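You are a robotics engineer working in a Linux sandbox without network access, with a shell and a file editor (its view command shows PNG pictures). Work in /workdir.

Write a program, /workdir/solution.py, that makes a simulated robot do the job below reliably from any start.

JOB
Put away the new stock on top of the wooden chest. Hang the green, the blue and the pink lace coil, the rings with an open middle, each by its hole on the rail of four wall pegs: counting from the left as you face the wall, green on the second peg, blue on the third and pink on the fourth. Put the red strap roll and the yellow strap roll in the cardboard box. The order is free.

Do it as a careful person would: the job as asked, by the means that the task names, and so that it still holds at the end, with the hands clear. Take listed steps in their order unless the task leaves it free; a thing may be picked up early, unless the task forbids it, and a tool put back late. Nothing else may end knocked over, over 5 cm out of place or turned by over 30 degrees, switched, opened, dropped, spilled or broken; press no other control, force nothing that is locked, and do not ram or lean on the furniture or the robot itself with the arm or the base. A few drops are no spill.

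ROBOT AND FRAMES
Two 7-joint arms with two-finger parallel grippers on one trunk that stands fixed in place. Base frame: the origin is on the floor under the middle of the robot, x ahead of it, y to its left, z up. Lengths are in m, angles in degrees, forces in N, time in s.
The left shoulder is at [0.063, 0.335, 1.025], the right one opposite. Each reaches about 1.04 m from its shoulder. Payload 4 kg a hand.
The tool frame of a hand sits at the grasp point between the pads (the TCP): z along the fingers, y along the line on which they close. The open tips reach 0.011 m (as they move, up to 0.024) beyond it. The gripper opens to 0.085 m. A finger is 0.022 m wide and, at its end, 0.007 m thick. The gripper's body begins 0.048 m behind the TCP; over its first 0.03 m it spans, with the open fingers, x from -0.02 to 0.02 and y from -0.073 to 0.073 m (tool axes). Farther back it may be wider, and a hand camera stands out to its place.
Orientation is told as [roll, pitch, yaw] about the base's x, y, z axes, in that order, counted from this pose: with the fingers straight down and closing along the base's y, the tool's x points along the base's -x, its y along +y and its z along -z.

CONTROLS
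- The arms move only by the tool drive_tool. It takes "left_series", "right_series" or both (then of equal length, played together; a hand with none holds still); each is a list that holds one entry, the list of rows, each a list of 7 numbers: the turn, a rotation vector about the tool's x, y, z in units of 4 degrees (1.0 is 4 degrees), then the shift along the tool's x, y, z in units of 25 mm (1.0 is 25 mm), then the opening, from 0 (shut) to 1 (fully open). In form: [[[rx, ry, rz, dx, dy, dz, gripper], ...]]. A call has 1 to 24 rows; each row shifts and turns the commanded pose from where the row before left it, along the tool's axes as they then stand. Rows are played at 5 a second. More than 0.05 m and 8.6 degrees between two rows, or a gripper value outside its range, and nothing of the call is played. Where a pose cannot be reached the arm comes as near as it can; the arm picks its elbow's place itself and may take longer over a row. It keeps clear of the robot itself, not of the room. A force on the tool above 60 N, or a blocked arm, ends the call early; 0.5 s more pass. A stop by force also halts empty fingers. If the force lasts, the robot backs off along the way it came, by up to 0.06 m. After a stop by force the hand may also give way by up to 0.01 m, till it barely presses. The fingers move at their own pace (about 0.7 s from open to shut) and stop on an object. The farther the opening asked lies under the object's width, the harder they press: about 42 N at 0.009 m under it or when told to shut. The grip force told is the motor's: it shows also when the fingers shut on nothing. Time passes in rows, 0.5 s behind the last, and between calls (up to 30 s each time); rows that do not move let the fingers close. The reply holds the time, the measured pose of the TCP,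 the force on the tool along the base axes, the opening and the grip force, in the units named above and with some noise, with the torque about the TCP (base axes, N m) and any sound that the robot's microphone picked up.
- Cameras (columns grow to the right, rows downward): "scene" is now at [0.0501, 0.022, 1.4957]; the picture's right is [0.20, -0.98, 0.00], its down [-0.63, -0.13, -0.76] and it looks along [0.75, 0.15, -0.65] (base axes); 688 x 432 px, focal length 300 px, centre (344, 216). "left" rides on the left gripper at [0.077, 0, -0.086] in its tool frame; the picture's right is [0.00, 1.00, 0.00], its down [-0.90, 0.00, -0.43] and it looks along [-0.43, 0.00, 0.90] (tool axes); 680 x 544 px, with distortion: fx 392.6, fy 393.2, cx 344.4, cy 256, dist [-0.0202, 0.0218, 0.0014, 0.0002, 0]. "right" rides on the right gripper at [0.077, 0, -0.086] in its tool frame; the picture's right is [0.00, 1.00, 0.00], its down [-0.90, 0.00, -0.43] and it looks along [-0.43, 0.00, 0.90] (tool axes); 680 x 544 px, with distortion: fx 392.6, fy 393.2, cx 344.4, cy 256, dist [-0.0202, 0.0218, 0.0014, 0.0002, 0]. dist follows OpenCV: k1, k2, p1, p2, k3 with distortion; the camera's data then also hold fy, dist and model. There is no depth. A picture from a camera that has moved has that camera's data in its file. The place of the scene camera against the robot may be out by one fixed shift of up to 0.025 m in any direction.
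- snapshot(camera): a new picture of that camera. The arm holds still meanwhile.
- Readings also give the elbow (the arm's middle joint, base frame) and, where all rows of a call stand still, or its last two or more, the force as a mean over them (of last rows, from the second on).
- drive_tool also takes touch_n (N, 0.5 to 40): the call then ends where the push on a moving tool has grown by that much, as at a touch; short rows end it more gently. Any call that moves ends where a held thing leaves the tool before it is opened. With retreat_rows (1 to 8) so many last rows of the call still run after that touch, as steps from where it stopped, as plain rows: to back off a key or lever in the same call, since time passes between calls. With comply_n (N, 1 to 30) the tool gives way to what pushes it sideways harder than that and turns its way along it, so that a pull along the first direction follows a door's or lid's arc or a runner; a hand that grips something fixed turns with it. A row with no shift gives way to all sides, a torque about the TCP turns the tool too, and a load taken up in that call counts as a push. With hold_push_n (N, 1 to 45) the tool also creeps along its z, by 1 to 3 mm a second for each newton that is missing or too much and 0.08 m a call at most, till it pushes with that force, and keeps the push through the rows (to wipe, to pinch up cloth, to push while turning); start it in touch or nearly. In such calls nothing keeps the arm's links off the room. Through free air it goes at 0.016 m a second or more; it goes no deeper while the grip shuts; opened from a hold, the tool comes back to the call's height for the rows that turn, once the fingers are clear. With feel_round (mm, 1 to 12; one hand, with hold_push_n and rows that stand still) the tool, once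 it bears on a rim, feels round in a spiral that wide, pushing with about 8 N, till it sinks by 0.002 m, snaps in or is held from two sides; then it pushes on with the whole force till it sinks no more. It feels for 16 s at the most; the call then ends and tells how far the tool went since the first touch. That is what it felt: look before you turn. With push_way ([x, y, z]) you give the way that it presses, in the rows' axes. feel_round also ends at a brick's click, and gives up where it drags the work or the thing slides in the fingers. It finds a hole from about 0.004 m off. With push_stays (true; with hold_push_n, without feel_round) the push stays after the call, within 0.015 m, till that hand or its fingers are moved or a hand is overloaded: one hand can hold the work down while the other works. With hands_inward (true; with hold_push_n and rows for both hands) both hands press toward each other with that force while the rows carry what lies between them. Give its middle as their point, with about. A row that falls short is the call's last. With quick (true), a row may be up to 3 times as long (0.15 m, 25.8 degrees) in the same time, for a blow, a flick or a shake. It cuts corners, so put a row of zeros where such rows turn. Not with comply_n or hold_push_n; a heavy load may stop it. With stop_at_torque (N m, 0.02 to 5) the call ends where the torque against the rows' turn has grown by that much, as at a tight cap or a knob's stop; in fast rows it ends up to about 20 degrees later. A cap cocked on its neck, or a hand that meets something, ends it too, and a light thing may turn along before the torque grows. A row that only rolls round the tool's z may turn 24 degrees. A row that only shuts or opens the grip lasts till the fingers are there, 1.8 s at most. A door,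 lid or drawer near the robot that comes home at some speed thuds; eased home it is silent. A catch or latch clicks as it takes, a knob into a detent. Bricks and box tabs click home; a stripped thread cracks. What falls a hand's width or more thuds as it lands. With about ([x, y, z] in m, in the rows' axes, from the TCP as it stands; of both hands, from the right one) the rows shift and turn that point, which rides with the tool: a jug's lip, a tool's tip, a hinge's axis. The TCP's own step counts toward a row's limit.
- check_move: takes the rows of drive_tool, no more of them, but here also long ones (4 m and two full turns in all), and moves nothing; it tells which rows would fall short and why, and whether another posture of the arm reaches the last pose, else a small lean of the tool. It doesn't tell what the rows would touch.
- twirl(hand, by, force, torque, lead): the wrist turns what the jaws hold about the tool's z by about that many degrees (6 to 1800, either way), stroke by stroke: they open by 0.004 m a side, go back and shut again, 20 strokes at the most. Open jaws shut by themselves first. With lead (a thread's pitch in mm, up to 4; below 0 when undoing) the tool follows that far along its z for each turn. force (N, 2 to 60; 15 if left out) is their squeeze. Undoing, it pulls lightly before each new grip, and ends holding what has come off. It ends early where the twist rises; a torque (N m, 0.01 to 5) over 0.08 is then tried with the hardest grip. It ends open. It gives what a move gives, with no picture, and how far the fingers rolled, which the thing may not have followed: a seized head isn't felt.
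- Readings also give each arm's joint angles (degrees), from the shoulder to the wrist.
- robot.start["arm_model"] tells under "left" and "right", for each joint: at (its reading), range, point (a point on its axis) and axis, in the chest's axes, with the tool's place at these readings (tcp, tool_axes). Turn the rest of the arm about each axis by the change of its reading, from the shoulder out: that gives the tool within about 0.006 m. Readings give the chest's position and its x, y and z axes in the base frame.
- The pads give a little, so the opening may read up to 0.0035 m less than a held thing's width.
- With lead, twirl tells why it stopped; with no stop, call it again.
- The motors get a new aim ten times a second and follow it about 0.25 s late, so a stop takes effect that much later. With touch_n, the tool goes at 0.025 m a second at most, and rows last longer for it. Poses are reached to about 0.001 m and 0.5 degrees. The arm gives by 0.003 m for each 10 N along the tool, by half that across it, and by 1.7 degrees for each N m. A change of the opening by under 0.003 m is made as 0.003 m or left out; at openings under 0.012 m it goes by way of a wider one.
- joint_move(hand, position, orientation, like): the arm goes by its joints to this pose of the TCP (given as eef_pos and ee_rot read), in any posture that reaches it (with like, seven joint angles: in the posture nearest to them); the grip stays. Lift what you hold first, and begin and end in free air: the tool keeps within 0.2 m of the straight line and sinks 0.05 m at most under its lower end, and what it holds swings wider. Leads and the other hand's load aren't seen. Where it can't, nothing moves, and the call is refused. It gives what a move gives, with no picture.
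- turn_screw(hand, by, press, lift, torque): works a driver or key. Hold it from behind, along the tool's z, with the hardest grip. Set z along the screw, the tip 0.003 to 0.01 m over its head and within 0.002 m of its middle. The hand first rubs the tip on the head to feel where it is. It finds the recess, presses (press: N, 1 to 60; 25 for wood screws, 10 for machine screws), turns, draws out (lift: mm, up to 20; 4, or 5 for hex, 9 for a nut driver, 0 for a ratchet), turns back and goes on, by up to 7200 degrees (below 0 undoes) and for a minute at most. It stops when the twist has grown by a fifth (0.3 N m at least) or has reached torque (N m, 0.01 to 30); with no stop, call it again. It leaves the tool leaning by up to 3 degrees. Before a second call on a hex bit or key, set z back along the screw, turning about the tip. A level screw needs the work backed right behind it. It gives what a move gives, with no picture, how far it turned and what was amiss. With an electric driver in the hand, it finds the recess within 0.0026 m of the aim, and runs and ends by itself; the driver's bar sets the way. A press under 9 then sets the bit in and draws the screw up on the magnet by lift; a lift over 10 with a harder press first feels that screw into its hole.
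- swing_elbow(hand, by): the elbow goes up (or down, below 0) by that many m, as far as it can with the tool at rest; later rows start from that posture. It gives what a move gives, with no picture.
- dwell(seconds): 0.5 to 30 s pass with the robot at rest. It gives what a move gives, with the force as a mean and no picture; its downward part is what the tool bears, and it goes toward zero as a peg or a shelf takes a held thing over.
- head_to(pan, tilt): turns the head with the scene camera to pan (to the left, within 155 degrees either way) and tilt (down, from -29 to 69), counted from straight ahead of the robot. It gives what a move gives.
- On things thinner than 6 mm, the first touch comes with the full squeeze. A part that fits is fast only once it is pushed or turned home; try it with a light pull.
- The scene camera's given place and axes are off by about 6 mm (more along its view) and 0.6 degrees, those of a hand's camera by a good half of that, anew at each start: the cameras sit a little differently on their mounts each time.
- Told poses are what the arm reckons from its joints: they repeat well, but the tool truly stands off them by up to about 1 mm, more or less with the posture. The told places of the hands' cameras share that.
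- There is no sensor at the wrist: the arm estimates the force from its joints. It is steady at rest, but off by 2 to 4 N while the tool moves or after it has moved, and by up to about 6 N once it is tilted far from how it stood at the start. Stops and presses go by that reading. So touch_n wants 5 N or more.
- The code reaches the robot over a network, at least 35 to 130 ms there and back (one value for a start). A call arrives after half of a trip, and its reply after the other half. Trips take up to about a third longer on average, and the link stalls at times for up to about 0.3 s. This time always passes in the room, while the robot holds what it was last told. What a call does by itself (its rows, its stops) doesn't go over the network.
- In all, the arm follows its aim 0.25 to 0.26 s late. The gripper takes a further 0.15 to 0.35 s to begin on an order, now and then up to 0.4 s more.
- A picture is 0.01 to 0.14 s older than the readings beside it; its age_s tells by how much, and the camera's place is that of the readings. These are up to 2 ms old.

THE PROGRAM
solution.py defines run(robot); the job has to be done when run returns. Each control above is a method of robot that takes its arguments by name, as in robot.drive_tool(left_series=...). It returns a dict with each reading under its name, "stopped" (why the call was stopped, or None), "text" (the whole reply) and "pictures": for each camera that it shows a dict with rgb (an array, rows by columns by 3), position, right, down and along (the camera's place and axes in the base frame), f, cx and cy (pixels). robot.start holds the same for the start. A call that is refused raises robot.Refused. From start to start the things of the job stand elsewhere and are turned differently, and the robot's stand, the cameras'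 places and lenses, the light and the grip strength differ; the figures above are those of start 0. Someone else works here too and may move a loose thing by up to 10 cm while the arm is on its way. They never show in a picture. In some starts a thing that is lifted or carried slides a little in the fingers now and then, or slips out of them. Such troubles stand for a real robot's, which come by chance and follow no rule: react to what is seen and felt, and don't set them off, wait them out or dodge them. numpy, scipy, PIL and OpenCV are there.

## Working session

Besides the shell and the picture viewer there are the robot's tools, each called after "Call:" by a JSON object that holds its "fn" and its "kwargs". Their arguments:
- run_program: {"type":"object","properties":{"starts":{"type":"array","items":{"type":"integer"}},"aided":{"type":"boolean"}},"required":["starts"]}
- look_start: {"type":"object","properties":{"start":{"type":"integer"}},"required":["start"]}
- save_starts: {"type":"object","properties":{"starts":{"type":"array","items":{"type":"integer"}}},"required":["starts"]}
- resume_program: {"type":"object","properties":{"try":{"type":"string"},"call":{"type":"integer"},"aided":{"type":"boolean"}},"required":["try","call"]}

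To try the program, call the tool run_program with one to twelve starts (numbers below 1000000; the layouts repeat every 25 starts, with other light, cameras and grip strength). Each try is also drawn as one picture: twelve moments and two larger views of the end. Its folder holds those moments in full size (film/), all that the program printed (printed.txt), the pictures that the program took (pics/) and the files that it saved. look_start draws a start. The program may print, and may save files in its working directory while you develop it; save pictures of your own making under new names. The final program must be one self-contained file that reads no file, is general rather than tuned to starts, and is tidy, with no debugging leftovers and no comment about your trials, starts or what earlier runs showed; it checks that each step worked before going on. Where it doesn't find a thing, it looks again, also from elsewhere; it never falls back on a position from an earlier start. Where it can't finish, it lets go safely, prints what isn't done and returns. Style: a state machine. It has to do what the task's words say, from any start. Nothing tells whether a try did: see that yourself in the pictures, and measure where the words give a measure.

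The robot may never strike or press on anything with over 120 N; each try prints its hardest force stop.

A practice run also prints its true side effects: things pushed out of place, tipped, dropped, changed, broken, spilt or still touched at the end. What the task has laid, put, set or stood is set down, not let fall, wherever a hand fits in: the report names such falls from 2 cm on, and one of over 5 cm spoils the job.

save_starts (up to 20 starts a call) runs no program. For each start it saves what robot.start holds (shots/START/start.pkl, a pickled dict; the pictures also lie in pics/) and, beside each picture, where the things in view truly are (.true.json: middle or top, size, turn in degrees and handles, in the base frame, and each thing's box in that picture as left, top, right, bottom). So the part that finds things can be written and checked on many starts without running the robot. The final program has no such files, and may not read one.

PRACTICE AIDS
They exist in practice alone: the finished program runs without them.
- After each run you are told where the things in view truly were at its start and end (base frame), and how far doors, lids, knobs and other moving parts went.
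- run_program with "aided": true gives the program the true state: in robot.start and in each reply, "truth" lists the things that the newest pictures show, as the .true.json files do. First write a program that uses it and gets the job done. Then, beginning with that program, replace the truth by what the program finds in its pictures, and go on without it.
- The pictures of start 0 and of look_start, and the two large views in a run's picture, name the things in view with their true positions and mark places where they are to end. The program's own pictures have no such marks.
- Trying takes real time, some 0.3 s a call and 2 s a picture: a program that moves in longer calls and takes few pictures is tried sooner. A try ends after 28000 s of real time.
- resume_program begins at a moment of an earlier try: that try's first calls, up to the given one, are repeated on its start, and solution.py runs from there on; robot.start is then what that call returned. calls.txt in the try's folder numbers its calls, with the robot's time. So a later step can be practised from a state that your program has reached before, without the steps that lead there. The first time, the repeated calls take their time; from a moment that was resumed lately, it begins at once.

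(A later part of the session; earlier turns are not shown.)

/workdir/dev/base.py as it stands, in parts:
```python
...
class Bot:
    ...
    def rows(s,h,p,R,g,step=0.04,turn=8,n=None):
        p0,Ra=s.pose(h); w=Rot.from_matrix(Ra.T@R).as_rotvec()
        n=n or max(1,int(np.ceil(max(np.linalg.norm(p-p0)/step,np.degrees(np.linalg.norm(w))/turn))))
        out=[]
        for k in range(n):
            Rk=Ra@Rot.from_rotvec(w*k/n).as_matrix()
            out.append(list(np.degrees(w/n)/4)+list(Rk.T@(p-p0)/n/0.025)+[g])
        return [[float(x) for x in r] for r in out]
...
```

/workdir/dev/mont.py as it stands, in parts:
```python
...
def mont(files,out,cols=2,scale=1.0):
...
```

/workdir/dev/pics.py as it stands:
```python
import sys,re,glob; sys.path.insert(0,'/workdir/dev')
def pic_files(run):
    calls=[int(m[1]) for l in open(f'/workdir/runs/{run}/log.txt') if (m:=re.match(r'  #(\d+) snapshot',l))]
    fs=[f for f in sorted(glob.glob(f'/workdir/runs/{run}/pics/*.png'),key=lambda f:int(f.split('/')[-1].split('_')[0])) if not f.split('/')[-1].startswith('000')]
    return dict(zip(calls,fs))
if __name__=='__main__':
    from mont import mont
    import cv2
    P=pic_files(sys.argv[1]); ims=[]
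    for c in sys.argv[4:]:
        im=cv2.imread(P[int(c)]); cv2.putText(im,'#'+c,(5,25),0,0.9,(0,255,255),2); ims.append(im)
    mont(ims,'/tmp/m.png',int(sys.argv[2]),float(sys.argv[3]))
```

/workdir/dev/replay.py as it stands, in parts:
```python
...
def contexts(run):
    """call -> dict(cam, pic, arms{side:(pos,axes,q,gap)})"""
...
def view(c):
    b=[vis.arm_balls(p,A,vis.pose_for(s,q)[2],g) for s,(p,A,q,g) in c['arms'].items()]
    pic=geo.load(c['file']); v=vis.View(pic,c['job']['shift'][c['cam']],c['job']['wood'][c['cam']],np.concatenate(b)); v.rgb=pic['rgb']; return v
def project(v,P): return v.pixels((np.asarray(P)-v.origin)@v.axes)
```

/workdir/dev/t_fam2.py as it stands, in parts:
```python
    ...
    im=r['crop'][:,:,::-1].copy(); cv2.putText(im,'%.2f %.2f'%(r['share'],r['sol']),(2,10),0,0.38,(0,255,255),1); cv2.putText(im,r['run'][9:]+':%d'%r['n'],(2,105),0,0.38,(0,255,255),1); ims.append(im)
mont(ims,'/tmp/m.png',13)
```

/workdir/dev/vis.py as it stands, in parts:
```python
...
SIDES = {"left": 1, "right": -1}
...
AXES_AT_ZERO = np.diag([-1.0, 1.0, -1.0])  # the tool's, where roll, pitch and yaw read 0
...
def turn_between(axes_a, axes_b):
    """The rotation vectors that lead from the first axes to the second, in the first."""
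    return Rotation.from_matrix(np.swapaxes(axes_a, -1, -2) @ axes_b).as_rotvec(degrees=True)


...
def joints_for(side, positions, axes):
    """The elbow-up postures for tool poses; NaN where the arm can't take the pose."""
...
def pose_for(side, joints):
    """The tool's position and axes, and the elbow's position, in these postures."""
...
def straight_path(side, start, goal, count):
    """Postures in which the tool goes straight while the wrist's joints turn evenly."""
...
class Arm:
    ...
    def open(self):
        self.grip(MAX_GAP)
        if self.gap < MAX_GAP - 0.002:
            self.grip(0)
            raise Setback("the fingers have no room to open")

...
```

```bash
cd /workdir/dev; cat > t_drift.py <<'E'
import re,glob,sys,pickle,numpy as np
from vis import *
np.set_printoptions(precision=0,suppress=True,linewidth=200)
M=[]
for f in sorted(glob.glob('../runs/01[6-9]*/log.txt')):
    last={}; rows=[]
    for l in open(f):
        m=re.match(r'  #(\d+) ([\d.]+) (\w+) ([lr]) p (\[.*?\]) rpy (\[.*?\]) q (\[.*?\]) F \[.*?\] gap ([\d.]+)(.*)',l)
        if m: rows.append((int(m[1]),float(m[2]),m[3],{'l':'left','r':'right'}[m[4]],np.array(eval(m[5])),Rotation.from_euler('xyz',eval(m[6]),degrees=True).as_matrix()@AXES_AT_ZERO,np.array(eval(m[7]),float),m[9].strip()))
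    for i,r in enumerate(rows):
        p=last.get(r[3]); last[r[3]]=r
        if p and r[2]=='drive' and np.linalg.norm(r[4]-p[4])>0.11 and not r[7] and r[1]-rows[i-1][1]<5.2 and np.linalg.norm(rows[min(i+1,len(rows)-1)][4]-r[4])<9: M.append((f[8:-8],r[0],r[3],p[6],r[4],r[5],r[6]))
def jac(side,q):
    p,A,_=pose_for(side,q); P,B,_=pose_for(side,q+np.eye(7)*0.1)
    return np.concatenate([(P-p),np.radians(turn_between(A,B))@A.T],1).T/np.radians(0.1),p,A
def sim(side,q,goal,W=np.ones(7),k=0):
    P,A,_=pose_for(side,straight_path(side,q,goal,30)); q=q.copy(); out=[]
    for p,a in zip(P[1:],A[1:]):
        for _ in range(2):
            J,p0,A0=jac(side,q); e=np.concatenate([p-p0,A0@np.radians(turn_between(A0,a))])
            q+=np.degrees(W*(J.T@np.linalg.solve((J*W)@J.T+1e-5*np.eye(6),e)))
        out.append(q.copy())
    return np.array(out)
if __name__=='__main__':
    print(len(M)); E=[]
    for run,n,side,q0,p,A,q1 in M:
        g=joints_for(side,p,A)
        if np.isnan(g).any(): continue
        s=sim(side,q0,g)[-1]; e=lambda q:pose_for(side,q)[2][1]*SIDES[side]*1e3
        E.append((e(q1)-e(g),e(s)-e(g)))
        if abs(E[-1][0])>45 or abs(E[-1][0]-E[-1][1])>30: print(run,n,side[0],q0,'->',q1,'sim',s,'plan',g,'elbow out: real %.0f sim %.0f, y %.0f'%(*E[-1],e(q1)))
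    E=np.array(E); print(np.std(E,0),np.std(E[:,0]-E[:,1]),np.percentile(E[:,0],[0,5,50,95,100]))
E
python3 t_drift.py | tail -45
```

```text
016_start31 180 l [ 51.  31.  16. 105.  -5.  -5.  -5.] -> [ 28. -15.  20. 109.   6.  74.  -9.] sim [ 30. -15.  21. 109.   7.  75. -10.] plan [ -1. -14.  -0. 109.  -1.  74.   1.] elbow out: real 52 sim 55, y 381
016_start32 27 r [ 23.  58. -32.  30.  27.  94. -39.] -> [-33. -14. -23. 108.  -7.  75.  12.] sim [-28. -15. -20. 109.  -7.  75.  10.] plan [  0. -14.  -0. 109.   0.  74.  -0.] elbow out: real -56 sim -52, y 275
016_start32 88 l [ 13.  35. -13.  75.   8.  70.  47.] -> [ 46.  32.  25.  92. -51. -27.  30.] sim [ 49.  34.  30.  91. -51. -26.  28.] plan [ 30.  31.   0.  91. -55. -37.  44.] elbow out: real -51 sim -69, y 170
016_start32 95 l [ 45.  33.  24.  93. -48. -29.  27.] -> [ 26. -15.  19. 109.   6.  75.  -8.] sim [ 27. -15.  19. 108.   6.  75.  -9.] plan [ -0. -13.  -0. 108.  -0.  75.   0.] elbow out: real 48 sim 48, y 378
016_start32 105 r [ 18.  41. -14.  63.  10.  75.  23.] -> [ 60.  38.  47.  90. -48. -18.  15.] sim [ 60.  41.  49.  89. -48. -17.  14.] plan [ 32.  33.   0.  89. -58. -38.  47.] elbow out: real -105 sim -118, y 106
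016_start32 113 r [ 45.  34.  22.  91. -54. -30.  32.] -> [ 27. -15.  19. 109.   6.  75. -10.] sim [ 27. -15.  19. 109.   6.  75. -10.] plan [  0. -14.  -0. 109.   0.  75.  -1.] elbow out: real 49 sim 47, y 379
016_start33 71 l [ 24.  34.  -4.  75.   2.  70. -49.] -> [ 77.  44.  68.  96. -40. -11.  -3.] sim [ 77.  48.  69.  94. -37. -10. -10.] plan [ 38.  30.   0.  94. -62. -44.  47.] elbow out: real -154 sim -172, y 45
016_start33 89 r [ 28.  36.  -4.  72.   2.  71. -93.] -> [ 70.  37.  64. 103. -15. -19. -19.] sim [ 70.  40.  65. 102. -14. -19. -24.] plan [ 30.  25.   0. 102. -50. -40.  38.] elbow out: real -149 sim -164, y 92
016_start33 96 r [ 47.  25.  24. 104. -44. -32.  25.] -> [ 42.  46.  26.  55. -19.  79.   8.] sim [ 42.  47.  24.  55. -18.  79.   8.] plan [32. 45.  0. 55.  0. 77. -2.] elbow out: real -46 sim -47, y 127
016_start33 102 r [ 42.  46.  26.  55. -19.  79.   9.] -> [ 40. -17.  28. 109.  10.  75. -14.] sim [ 41. -17.  29. 109.  10.  76. -15.] plan [ -1. -14.  -0. 109.  -0.  74.   0.] elbow out: real 80 sim 81, y 409
016_start33 113 r [28. 46. -7. 53.  5. 80.  5.] -> [ 57.  28.  40. 103. -39. -27.  14.] sim [ 56.  29.  38. 103. -41. -28.  16.] plan [ 30.  25.   0. 103. -49. -40.  38.] elbow out: real -77 sim -82, y 164
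016_start33 138 r [  3.  20.  -5. 113. -14. -36.  12.] -> [-70. -21. -43. 107. -20.  80.  30.] sim [ -8. -13.  -5. 109.  -2.  75.   3.] plan [ -1. -13.  -0. 109.  -1.  74.   1.] elbow out: real -140 sim -11, y 188
017_start1 20 r [ 11.   8. -38.  79.  58.  44. -59.] -> [ 18.  58. -38.  32.  32.  94. -38.] sim [ 18.  58. -40.  34.  33.  95. -39.] plan [ 28.  55.   0.  34.   0.  91. -28.] elbow out: real 52 sim 51, y 220
017_start1 59 l [26. 64. -7. 26. 10. 49. -6.] -> [ 36.  36.  35.  91.  23.  40. -77.] sim [ 38.  38.  38.  90.  20.  40. -76.] plan [ 15.  33.   0.  90.  50.  51. -97.] elbow out: real -87 sim -99, y 185
017_start1 78 l [ 25.  23.  12.  93.  -5.  62. -30.] -> [ 61.  31.  42. 101. -46. -26.  18.] sim [ 61.  33.  43. 100. -46. -25.  18.] plan [ 33.  27.   0. 100. -54. -41.  41.] elbow out: real -86 sim -96, y 140
017_start1 97 r [ 32.  43. -15.  59.  10.  77. -56.] -> [ 74.  41.  65.  99. -29. -15. -10.] sim [ 74.  45.  68.  98. -23. -14. -20.] plan [ 35.  28.   0.  98. -57. -42.  43.] elbow out: real -151 sim -171, y 65
017_start28 20 r [ 21.  17. -18.  65.  47.  39. -45.] -> [ -2.  50. -23.  47.  17.  85. -14.] sim [ -2.  50. -23.  48.  17.  85. -15.] plan [ 6. 48.  0. 48. -0. 84. -6.] elbow out: real 46 sim 47, y 341
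017_start28 89 l [ 12.  47. -13.  52.  10.  81. -13.] -> [ 55.  45.  53.  82. -25. -11. -11.] sim [ 55.  47.  53.  81. -27. -11. -10.] plan [ 27.  37.   0.  81. -56. -32.  48.] elbow out: real -128 sim -136, y 86
017_start28 98 l [ 41.  39.  26.  82. -52. -22.  30.] -> [ 27. -15.  19. 109.   6.  74.  -9.] sim [ 32. -15.  23. 109.   8.  75. -11.] plan [ -0. -14.  -0. 109.  -0.  74.   0.] elbow out: real 50 sim 60, y 379
017_start28 108 r [ 25.  56. -19.  35.  16.  90.  63.] -> [ 53.  44.  46.  80. -47. -13.  14.] sim [ 52.  45.  43.  79. -52. -15.  19.] plan [ 29.  38.   0.  79. -59. -34.  50.] elbow out: real -107 sim -106, y 97
017_start28 117 r [ 41.  40.  22.  80. -56. -24.  35.] -> [ 31. -15.  21. 109.   8.  75. -11.] sim [ 32. -15.  22. 109.   8.  75. -12.] plan [  1. -14.  -0. 109.   0.  74.  -1.] elbow out: real 55 sim 57, y 386
017_start28 140 l [ 30.  -5.  17. 106.   5.  24.  -4.] -> [ 26. -15.  19. 109.   6.  74.  -7.] sim [ 25. -14.  18. 109.   6.  75.  -8.] plan [ -1. -13.  -0. 109.  -0.  74.   1.] elbow out: real 49 sim 46, y 378
017_start31 38 l [ 40.  58.  -7.  31.  18.  74. -35.] -> [-22.  39. -42.  79.   8.  60.  59.] sim [-21.  37. -38.  80.   4.  60.  63.] plan [  1.  33.   0.  80. -22.  63.  82.] elbow out: real 103 sim 93, y 429
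017_start31 95 r [ 22.  39. -14.  67.   9.  74. -35.] -> [ 58.  37.  52.  95. -25. -19.  -6.] sim [ 59.  40.  53.  94. -24. -19. -10.] plan [ 27.  30.   0.  94. -49. -37.  39.] elbow out: real -120 sim -136, y 115
017_start31 106 r [ 23. -14.  17. 108.   5.  75.  -7.] -> [ 26.  30.  21.  85. -11.  67. -77.] sim [ 25.  31.  19.  85. -10.  67. -79.] plan [ 13.  30.   0.  85.   0.  66. -88.] elbow out: real -47 sim -44, y 238
017_start31 114 r [ 25.  29.  20.  85. -10.  66. -73.] -> [ 22.  25.  21. 103.  -3. -29.  -6.] sim [ 22.  26.  21. 103.  -4. -30.  -5.] plan [  7.  25.   0. 103. -14. -31.  12.] elbow out: real -45 sim -47, y 263
017_start34 28 r [ -4.  58. -30.  32.  25.  93. -12.] -> [-38. -15. -26. 107.  -8.  75.  13.] sim [-33. -15. -23. 109.  -8.  75.  11.] plan [  0. -13.  -0. 109.   0.  75.  -0.] elbow out: real -67 sim -61, y 263
017_start34 86 l [ 17.  36. -14.  72.   9.  71. -36.] -> [ 62.  41.  56.  92. -27. -15.  -8.] sim [ 62.  43.  58.  91. -24. -15. -13.] plan [ 29.  32.   0.  91. -54. -37.  44.] elbow out: real -135 sim -147, y 86
017_start34 95 l [ 46.  34.  27.  93. -47. -28.  24.] -> [ 28. -15.  20. 108.   7.  75.  -9.] sim [ 28. -15.  20. 108.   7.  76. -10.] plan [  0. -13.  -0. 108.   0.  75.  -0.] elbow out: real 51 sim 50, y 381
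017_start34 105 r [ 23.  54. -25.  40.  20.  88. -34.] -> [ 66.  45.  63.  90. -24. -11. -17.] sim [ 67.  49.  66.  89. -15. -10. -29.] plan [ 32.  33.   0.  89. -58. -38.  47.] elbow out: real -151 sim -170, y 58
017_start35 73 l [ 14.  42.   2.  60.  -1.  77. -26.] -> [ 54.  45.  51.  82. -33. -11.  -2.] sim [ 54.  47.  51.  81. -35. -12.  -2.] plan [ 27.  38.   0.  81. -57. -33.  48.] elbow out: real -124 sim -130, y 89
017_start35 82 l [ 37.  38.  17.  82. -54. -26.  36.] -> [ 29. -15.  20. 109.   7.  75. -10.] sim [ 28. -15.  20. 109.   7.  75. -10.] plan [  1. -14.  -0. 109.   0.  75.  -1.] elbow out: real 52 sim 50, y 383
017_start35 92 r [ 17.  47. -22.  54.  15.  80. -25.] -> [ 57.  48.  57.  80. -27.  -9. -12.] sim [ 58.  51.  60.  79. -20.  -8. -23.] plan [ 29.  39.   0.  79. -59. -34.  50.] elbow out: real -135 sim -151, y 68
017_start35 101 r [ 40.  40.  21.  80. -56. -25.  36.] -> [ 32. -15.  22. 108.   8.  76. -10.] sim [ 31. -15.  22. 108.   7.  76. -11.] plan [  0. -13.  -0. 108.   0.  75.  -0.] elbow out: real 58 sim 56, y 388
017_start35 104 r [ 32. -15.  22. 108.   7.  76. -10.] -> [ 24.  41.  21.  65. -14.  76. -24.] sim [ 24.  41.  19.  65. -13.  76. -26.] plan [ 14.  40.   0.  65.  -0.  75. -34.] elbow out: real -46 sim -45, y 218
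017_start35 124 l [ 31.  -5.  18. 105.   6.  24.  -5.] -> [ 27. -15.  19. 109.   6.  74.  -8.] sim [ 26. -15.  19. 109.   6.  74.  -8.] plan [ -1. -14.  -0. 109.  -0.  74.   1.] elbow out: real 50 sim 49, y 379
017_start36 28 r [ 16.  63. -34.  20.  31.  99. -27.] -> [-41. -15. -28. 107.  -9.  76.  14.] sim [-35. -15. -25. 109.  -9.  76.  12.] plan [ -0. -13.  -0. 109.  -0.  75.  -0.] elbow out: real -71 sim -64, y 259
017_start36 50 l [14. 56.  0. 43.  4. 39. -7.] -> [ 24.  62.  33.  34.  10.  79. -80.] sim [ 24.  63.  33.  33.  10.  80. -81.] plan [ 16.  61.   0.  33.  40.  84. -90.] elbow out: real -50 sim -51, y 179
017_start36 103 l [  7.  32. -16.  80.   9.  68.  45.] -> [ 49.  34.  31.  92. -50. -25.  25.] sim [ 50.  35.  32.  91. -50. -25.  25.] plan [ 30.  32.   0.  91. -55. -37.  44.] elbow out: real -67 sim -76, y 152
017_start36 124 r [ 22.  46. -21.  56.  15.  80.  54.] -> [ 55.  36.  39.  90. -50. -21.  22.] sim [ 55.  38.  39.  89. -52. -21.  22.] plan [ 31.  33.   0.  89. -57. -38.  46.] elbow out: real -83 sim -93, y 127
017_start36 133 r [ 42.  34.  18.  90. -53. -30.  33.] -> [ 28. -15.  19. 109.   7.  75. -10.] sim [ 26. -14.  18. 109.   7.  75. -10.] plan [  1. -13.  -0. 109.   1.  75.  -2.] elbow out: real 49 sim 44, y 381
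018_start50 70 l [ 26.  56.  -2.  38.   8.  55. -14.] -> [-12.  57. -31.  43.  -1.  71.  68.] sim [-12.  56. -31.  44.  -2.  72.  68.] plan [ -2.  54.   0.  44. -30.  75.  80.] elbow out: real 59 sim 61, y 403
018_start57 28 r [ 23.  58. -33.  31.  28.  94. -40.] -> [-35. -15. -24. 108.  -8.  75.  12.] sim [-29. -15. -21. 109.  -7.  75.  10.] plan [  1. -14.  -0. 109.   0.  74.  -1.] elbow out: real -63 sim -55, y 268
018_start57 161 r [ 29.  25.  -3. 106.  17.   8. -18.] -> [ 41.  56.  21.  89. -34. -82.   4.] sim [ 42.  57.  21.  89. -35. -83.   5.] plan [ 30.  55.   0.  89. -25. -90.  17.] elbow out: real -58 sim -65, y 101
[40. 42.] 9.328302445915972 [-154.  -83.    6.   49.  103.]
```

```bash
cd /workdir; python3 - <<'E'
import sys; sys.path.insert(0,'dev')
from replay import *; from vis import *; from mont import mont
ims=[]
for run,n in (('018_start50',29),('017_start31',29),('017_start34',29),('017_start1',29)):
    C=contexts(run); n=min(k for k in C if k>=n-2 and C[k]['cam']=='scene'); v=view(C[n]); im=cv2.resize(v.rgb[:,:,::-1],None,fx=2,fy=2); im=np.clip(im*1.3,0,255).astype(np.uint8); o=C[n]['job']['origin']
    for d,col in ((0.5,(0,0,255)),(0.55,(0,255,255)),(0.6,(0,255,0))):
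        for z in np.arange(0.2,1.7,0.05):
            p=project(v,[o[0],o[1]+d,z])*2; cv2.circle(im,tuple(map(int,p)),2,col,-1)
    cv2.putText(im,run+' %s'%np.round(o,2),(10,30),0,0.9,(0,0,255),2); ims.append(im[:,:700])
mont(ims,'/tmp/m.png',4,0.7)
E
ls runs/018_start50/film
```

```text
00_0s.png
01_22s.png
02_62s.png
03_83s.png
04_102s.png
05_147s.png
06_179s.png
07_253s.png
08_308s.png
09_364s.png
10_470s.png
11_488s.png
```

View /tmp/m.png

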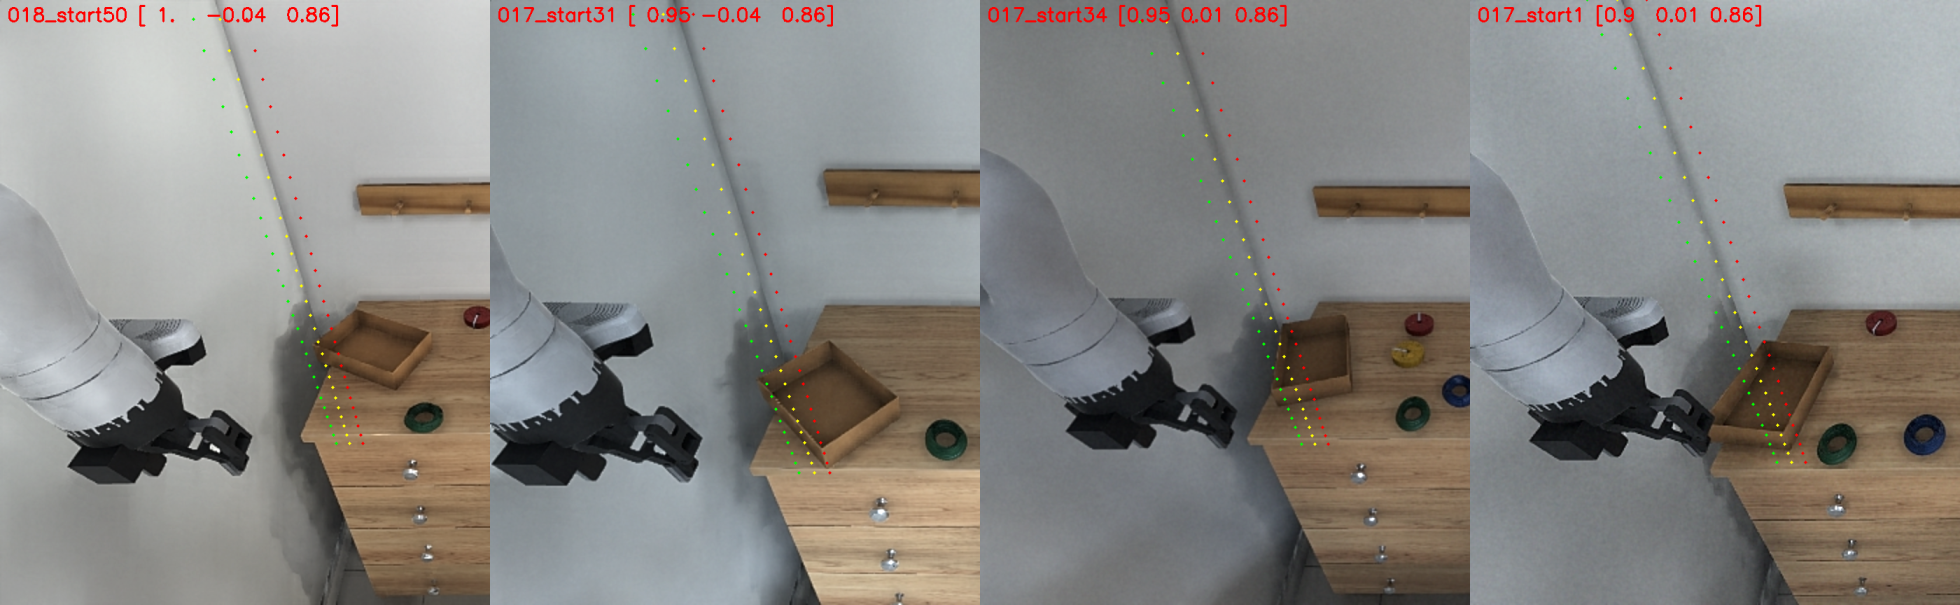

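```bash
cd /workdir; ls dev; cat dev/build.sh; wc -l dev/p*.py; cat dev/p0_head.py
```

```text
base.py
blobs.pkl
build.sh
cal.pkl
data.py
dbg.py
exp2.py
geo.py
lg.py
mk_blobs.py
mont.py
old
p0_head.py
p1_vision.py
p2_room.py
p3_job.py
pics.py
replay.py
sab_drag.py
t_box.py
t_boxthr.py
t_drift.py
t_fam.py
t_fam2.py
t_fit.py
t_hand.py
t_map.py
t_obs.py
t_ov.py
t_plan.py
t_rp.py
t_scatter.py
t_shape.py
t_tint.py
t_truecal.py
t_vis.py
truecal.pkl
truths.pkl
vis.py
#!/bin/bash
cd /workdir; cat dev/p0_head.py dev/p1_vision.py dev/p2_room.py dev/p3_job.py > dev/vis.py
if [ "$1" = final ]; then cp dev/vis.py solution.py; else cat dev/vis.py dev/dbg.py > solution.py; fi
python3 -m py_compile solution.py && wc -l solution.py
  251 dev/p0_head.py
  394 dev/p1_vision.py
  540 dev/p2_room.py
  400 dev/p3_job.py
   12 dev/pics.py
 1597 total
"""Hang three lace coils on their wall pegs and put two strap rolls in the box.

Job is a state machine. It measures the chest's top and the pegs, and then
handles one thing at a time: survey, aim, grasp, and then hang it, box it or set
it down where a better grasp can be had. What is done is read from pictures.

Lengths are in metres, angles in degrees and forces in newtons.
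"""

import itertools
from collections import Counter
from contextlib import suppress
from dataclasses import dataclass, replace
from enum import Enum, auto

import cv2
import numpy as np
from scipy.ndimage import map_coordinates
from scipy.spatial.transform import Rotation

# ------------------------------------------------------------------- the job

PEG_OF = {"green": 1, "blue": 2, "pink": 3}  # counted from 0, from the left
ROLLS = ("red", "yellow")
STOCK = (*ROLLS, *PEG_OF)
ROUND = (*STOCK, "purple")  # the purple roll stays where it is

# Half length, half width and half height of each thing.
SHAPES = {
    "box": (0.1100, 0.0750, 0.025),
    "red": (0.0375, 0.0375, 0.009),
    "yellow": (0.0375, 0.0375, 0.009),
    "green": (0.0385, 0.0340, 0.011),
    "blue": (0.0415, 0.0372, 0.011),
    "pink": (0.0422, 0.0383, 0.011),
    "purple": (0.0310, 0.0310, 0.006),
}
# A coil is a low cone, widest at a ridge this high over its underside.
RIDGE = 0.006
# Its side: how far it lies inside the ridge, at heights from the underside to the top.
COIL_SIDE = np.array([(0.003, 0), (0, RIDGE), (0.0055, 0.018), (0.013, 0.0215)])
HOLE_RADIUS = 0.016
CARDBOARD = 0.003  # thickness of the box's walls and floor
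CHEST_DEPTH, CHEST_WIDTH = 0.45, 0.80
ELBOW_ROOM = 0.13  # how far the arms may go beyond the chest's ends

PEG_COUNT = 4
PEG_RADIUS = 0.0055
PEG_REACH = 0.107  # from the wall to a peg's tip
PEG_RISE = 8.0

# Tints (log R/G, log G/B), counted from that of the chest's wood: from pale in a sheen to deep.
TINTS = {
    "wood": ((-0.05, -0.06), (0.035, 0.035)),
    "grey": ((-0.25, -0.31), (-0.22, -0.25)),
    "box": ((0.11, 0.11), (0.17, 0.25)),
    "green": ((-0.52, -0.10), (-0.95, 0.15)),
    "blue": ((-0.42, -0.62), (-0.80, -0.98)),
    "pink": ((0.18, -0.35), (0.50, -0.46)),
    "red": ((0.42, -0.27), (0.90, -0.24)),
    "yellow": ((0.0, 0.28), (0.08, 0.90)),
    "purple": ((0.03, -0.60), (0.30, -0.93)),
}

# ----------------------------------------------------------------- the robot

SIDES = {"left": 1, "right": -1}
SHOULDER = np.array([0.06, 0.33, 1.0246])
UPPER_ARM, FOREARM, HAND = 0.4208, 0.3143, 0.3095
JOINT_LOW = np.array([-170, -120, -170, 14, -170, -115, -170])
JOINT_HIGH = np.array([170, 120, 170, 140, 170, 115, 170])
AXES_AT_ZERO = np.diag([-1.0, 1.0, -1.0])  # the tool's, where roll, pitch and yaw read 0
ROW_TURN, ROW_SHIFT, MAX_ROWS = 4, 0.025, 24
MAX_GAP = 0.085
FINGER_HALF_WIDTH = 0.011
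CAMERA_IN_TOOL = np.array([0.077, 0.0, -0.086])
CAMERA_AXES = np.array([[0.0, -0.903, -0.430], [1.0, 0.0, 0.0], [0.0, -0.430, 0.903]])

# Balls (x, y, z, radius) that cover the hand and the wrist, in the tool frame.
HAND_BALLS = np.array(
    [(0, y, z, 0.023) for y in (-0.052, -0.026, 0, 0.026, 0.052) for z in (-0.064, -0.088)]
    + [(0.052, y, -0.148, 0.032) for y in (-0.025, 0.025)]
    + [(0.081, 0, -0.103, 0.027), (-0.033, 0, -0.105, 0.031)]
    + [(0, 0, z, 0.050) for z in (-0.125, -0.165, -0.205)]
    + [(0, 0, -0.255, 0.065), (0, 0, -HAND, 0.080)]
)
# Balls that cover a finger, counted from the middle of the inner edge of its tip.
FINGER_BALLS = np.array(
    [(x, 0.004, z, 0.005) for x in (-0.006, 0.006) for z in (-0.005, -0.013, -0.021, -0.030)]
    + [(0, 0.007, -0.022, 0.008), (0, 0.005, -0.040, 0.014), (0, 0.014, -0.055, 0.016)]
    + [(x, y, z, 0.0075) for x in (-0.008, 0.008) for y, z in ((0.015, -0.044), (0.0257, -0.051))]
)
FOREARM_RADIUS = 0.06

AHEAD, UP = np.array([1.0, 0.0, 0.0]), np.array([0.0, 0.0, 1.0])
NO_BALLS = np.empty((0, 4))

# --------------------------------------------------------------- how to work

GUARD, GENTLE = 9, 7  # the force that ends a brisk move, and a slow one
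HOVER = 0.08  # how high a hand stays over the pose in which it takes or leaves a thing
DESCENT = np.outer((0, 0.3, 0.6, 1), HOVER * UP)
PARK = np.array([0.33, 0.33, 1.10])  # of the left hand, out of the head's view of the chest
TILTS = (0, 10, 20, 30, 40, 50)
TIGHT, ROOMY = 0.0015, 0.012  # the least and the wished-for clearance
RELAY_COST = 12
THREADED = 0.036  # how far beyond the peg's tip a coil is hung
STAND_OFF = 0.085  # how far back from there the hand lines up
DETOURS = np.array([[0, 0, 0.07], [-0.08, 0, 0], [-0.1, 0, 0.08], [-0.2, 0, 0.1]])
MISFIT = 0.0038  # the worst match of an outline that still counts as the thing
MAX_TRIES, MAX_SETBACKS = 10, 40

# Places for a hand's camera; the later ones serve when the first has not been enough.
# Ahead, aside, up and the hand's tilt, in the base frame:
OVERVIEWS = ((0.425, 0.255, 1.33, 55), (0.385, 0.19, 1.33, 60), (0.465, 0.205, 1.33, 50))
# Back and up from the rail:
PEG_VIEWS = ((0.35, 0.305), (0.32, 0.31), (0.37, 0.29))
# Back from the wall, aside, up from the top, and the hand's tilt:
SEARCH_VIEWS = ((0.45, 0.22, 0.46, 55), (0.27, 0.2, 0.42, 45))


class Setback(Exception):
    """A step did not work out."""


# ------------------------------------------------------------------ geometry


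def unit(v):
    return v / np.linalg.norm(v, axis=-1, keepdims=True)


def turn(axis, degrees):
    """Rotation matrices about one of the axes "x", "y" or "z"."""
    vectors = np.multiply.outer(np.radians(degrees), np.eye(3)["xyz".index(axis)])
    matrices = Rotation.from_rotvec(vectors.reshape(-1, 3)).as_matrix()
    return matrices.reshape(*np.shape(degrees), 3, 3)


def hand_axes(heading, tilt):
    """Tool axes with the fingers leaning from straight down toward a heading, camera ahead."""
    return turn("z", heading) @ turn("y", -np.asarray(tilt)) @ np.diag([1.0, -1.0, -1.0])


def turn_between(axes_a, axes_b):
    """The rotation vectors that lead from the first axes to the second, in the first."""
    return Rotation.from_matrix(np.swapaxes(axes_a, -1, -2) @ axes_b).as_rotvec(degrees=True)


def angle_between(axes_a, axes_b):
    return np.linalg.norm(turn_between(axes_a, axes_b), axis=-1)


def bearing(v):
    return np.degrees(np.arctan2(v[..., 1], v[..., 0]))


def grid(*ranges):
    """Every combination of the values, one to a row."""
    return np.array(list(itertools.product(*ranges)), float)


def compass(count):
    """Level unit vectors, evenly spread."""
    return turn("z", np.arange(count) * 360 / count)[:, :, 0]


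def on_plane(origin, rays, point, normal=UP):
    """Where rays from an origin meet a plane."""
    return origin + rays * ((point - origin) @ normal / (rays @ normal))[..., None]


def crossing(origins, rays, within):
    """The point where most of the rays meet, or None if no two of them do."""
    origins, rays = np.array(origins), np.array(rays)
    while len(rays) >= 2:
        across = np.eye(3) - rays[:, :, None] * rays[:, None, :]
        pull = np.einsum("nij,nj->i", across, origins)
        point = np.linalg.lstsq(across.sum(axis=0), pull, rcond=None)[0]
        misses = np.linalg.norm(np.cross(point - origins, rays), axis=1)
        if misses.max() < within:
            return point
        origins, rays = (np.delete(v, misses.argmax(), axis=0) for v in (origins, rays))
    return None


def tip_reach(gap):
    """How far the fingertips stand beyond the TCP: they swing forward as they close."""
    return np.sqrt(0.0575**2 - (gap / 2 - 0.0055) ** 2) - 0.033


def within_limits(joints):
    return ((joints > JOINT_LOW) & (joints < JOINT_HIGH)).all(axis=-1)


def joints_for(side, positions, axes):
    """The elbow-up postures for tool poses; NaN where the arm can't take the pose."""
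    sign = SIDES[side]
    span = positions - HAND * axes[..., 2] - SHOULDER * [1, sign, 1]
    length = np.linalg.norm(span, axis=-1)
    cosine = (length**2 - UPPER_ARM**2 - FOREARM**2) / (2 * UPPER_ARM * FOREARM)
    bend = np.arccos(np.clip(cosine, -1, 1))
    sag = np.arctan2(FOREARM * np.sin(bend), UPPER_ARM + FOREARM * np.cos(bend))
    lift, bend = np.degrees(np.arccos(span[..., 2] / length) - sag), np.degrees(bend)
    forearm = turn("z", bearing(span)) @ turn("y", lift + bend)
    wrist = np.swapaxes(forearm, -1, -2) @ axes @ np.diag([-1.0, -1.0, 1.0])
    twist = (bearing(wrist[..., 2]) + 90) % 180 - 90
    wrist = turn("z", -twist) @ wrist
    pitch = np.degrees(np.arctan2(wrist[..., 0, 2], wrist[..., 2, 2]))
    roll = np.degrees(np.arctan2(wrist[..., 1, 0], wrist[..., 1, 1]))
    joints = [-sign * bearing(span), lift, 0 * lift, bend, sign * twist, pitch, sign * roll]
    joints = np.stack(joints, axis=-1)
    return np.where(within_limits(joints)[..., None], joints, np.nan)


def pose_for(side, joints):
    """The tool's position and axes, and the elbow's position, in these postures."""
    sign = SIDES[side]
    q = np.moveaxis(joints, -1, 0)
    upper = turn("z", -sign * q[0]) @ turn("y", q[1])
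    fore = upper @ turn("z", sign * q[2]) @ turn("y", q[3])
    hand = fore @ turn("z", sign * q[4]) @ turn("y", q[5]) @ turn("z", sign * q[6])
    elbow = SHOULDER * [1, sign, 1] + UPPER_ARM * upper[..., 2]
    position = elbow + FOREARM * fore[..., 2] + HAND * hand[..., 2]
    return position, hand @ np.diag([-1.0, -1.0, 1.0]), elbow


def straight_path(side, start, goal, count):
    """Postures in which the tool goes straight while the wrist's joints turn evenly."""
    joints = np.linspace(start, goal, count)
    line = np.linspace(*pose_for(side, joints[[0, -1]])[0], count)
    nudges = np.eye(7)[[0, 1, 3]]
    for _ in range(6):
        positions = pose_for(side, joints)[0]
        slopes = pose_for(side, joints[:, None] + nudges)[0] - positions[:, None]
        stiffness = slopes @ np.swapaxes(slopes, 1, 2) + 0.002**2 * np.eye(3)
        joints += np.linalg.solve(stiffness, slopes @ (line - positions)[..., None])[..., 0] @ nudges
    return joints


def arm_balls(positions, axes, elbows, gap, held=None):
    """Balls (x, y, z, radius) that cover the arm from its elbow on, and what it holds."""
    finger = FINGER_BALLS + [0, gap / 2, tip_reach(gap), 0]
    parts = [HAND_BALLS, finger, finger * [1, -1, 1, 1], held.balls() if held else NO_BALLS]
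    balls = np.concatenate(parts)
    centres = positions[..., None, :] + balls[:, :3] @ np.swapaxes(axes, -1, -2)
    forearm = np.linspace(elbows, positions - HAND * axes[..., 2], 5, endpoint=False, axis=-2)
    centres = np.concatenate([centres, forearm], axis=-2)
    radii = np.append(balls[:, 3], [FOREARM_RADIUS] * 5)
    return np.insert(centres, 3, radii, axis=-1)
```

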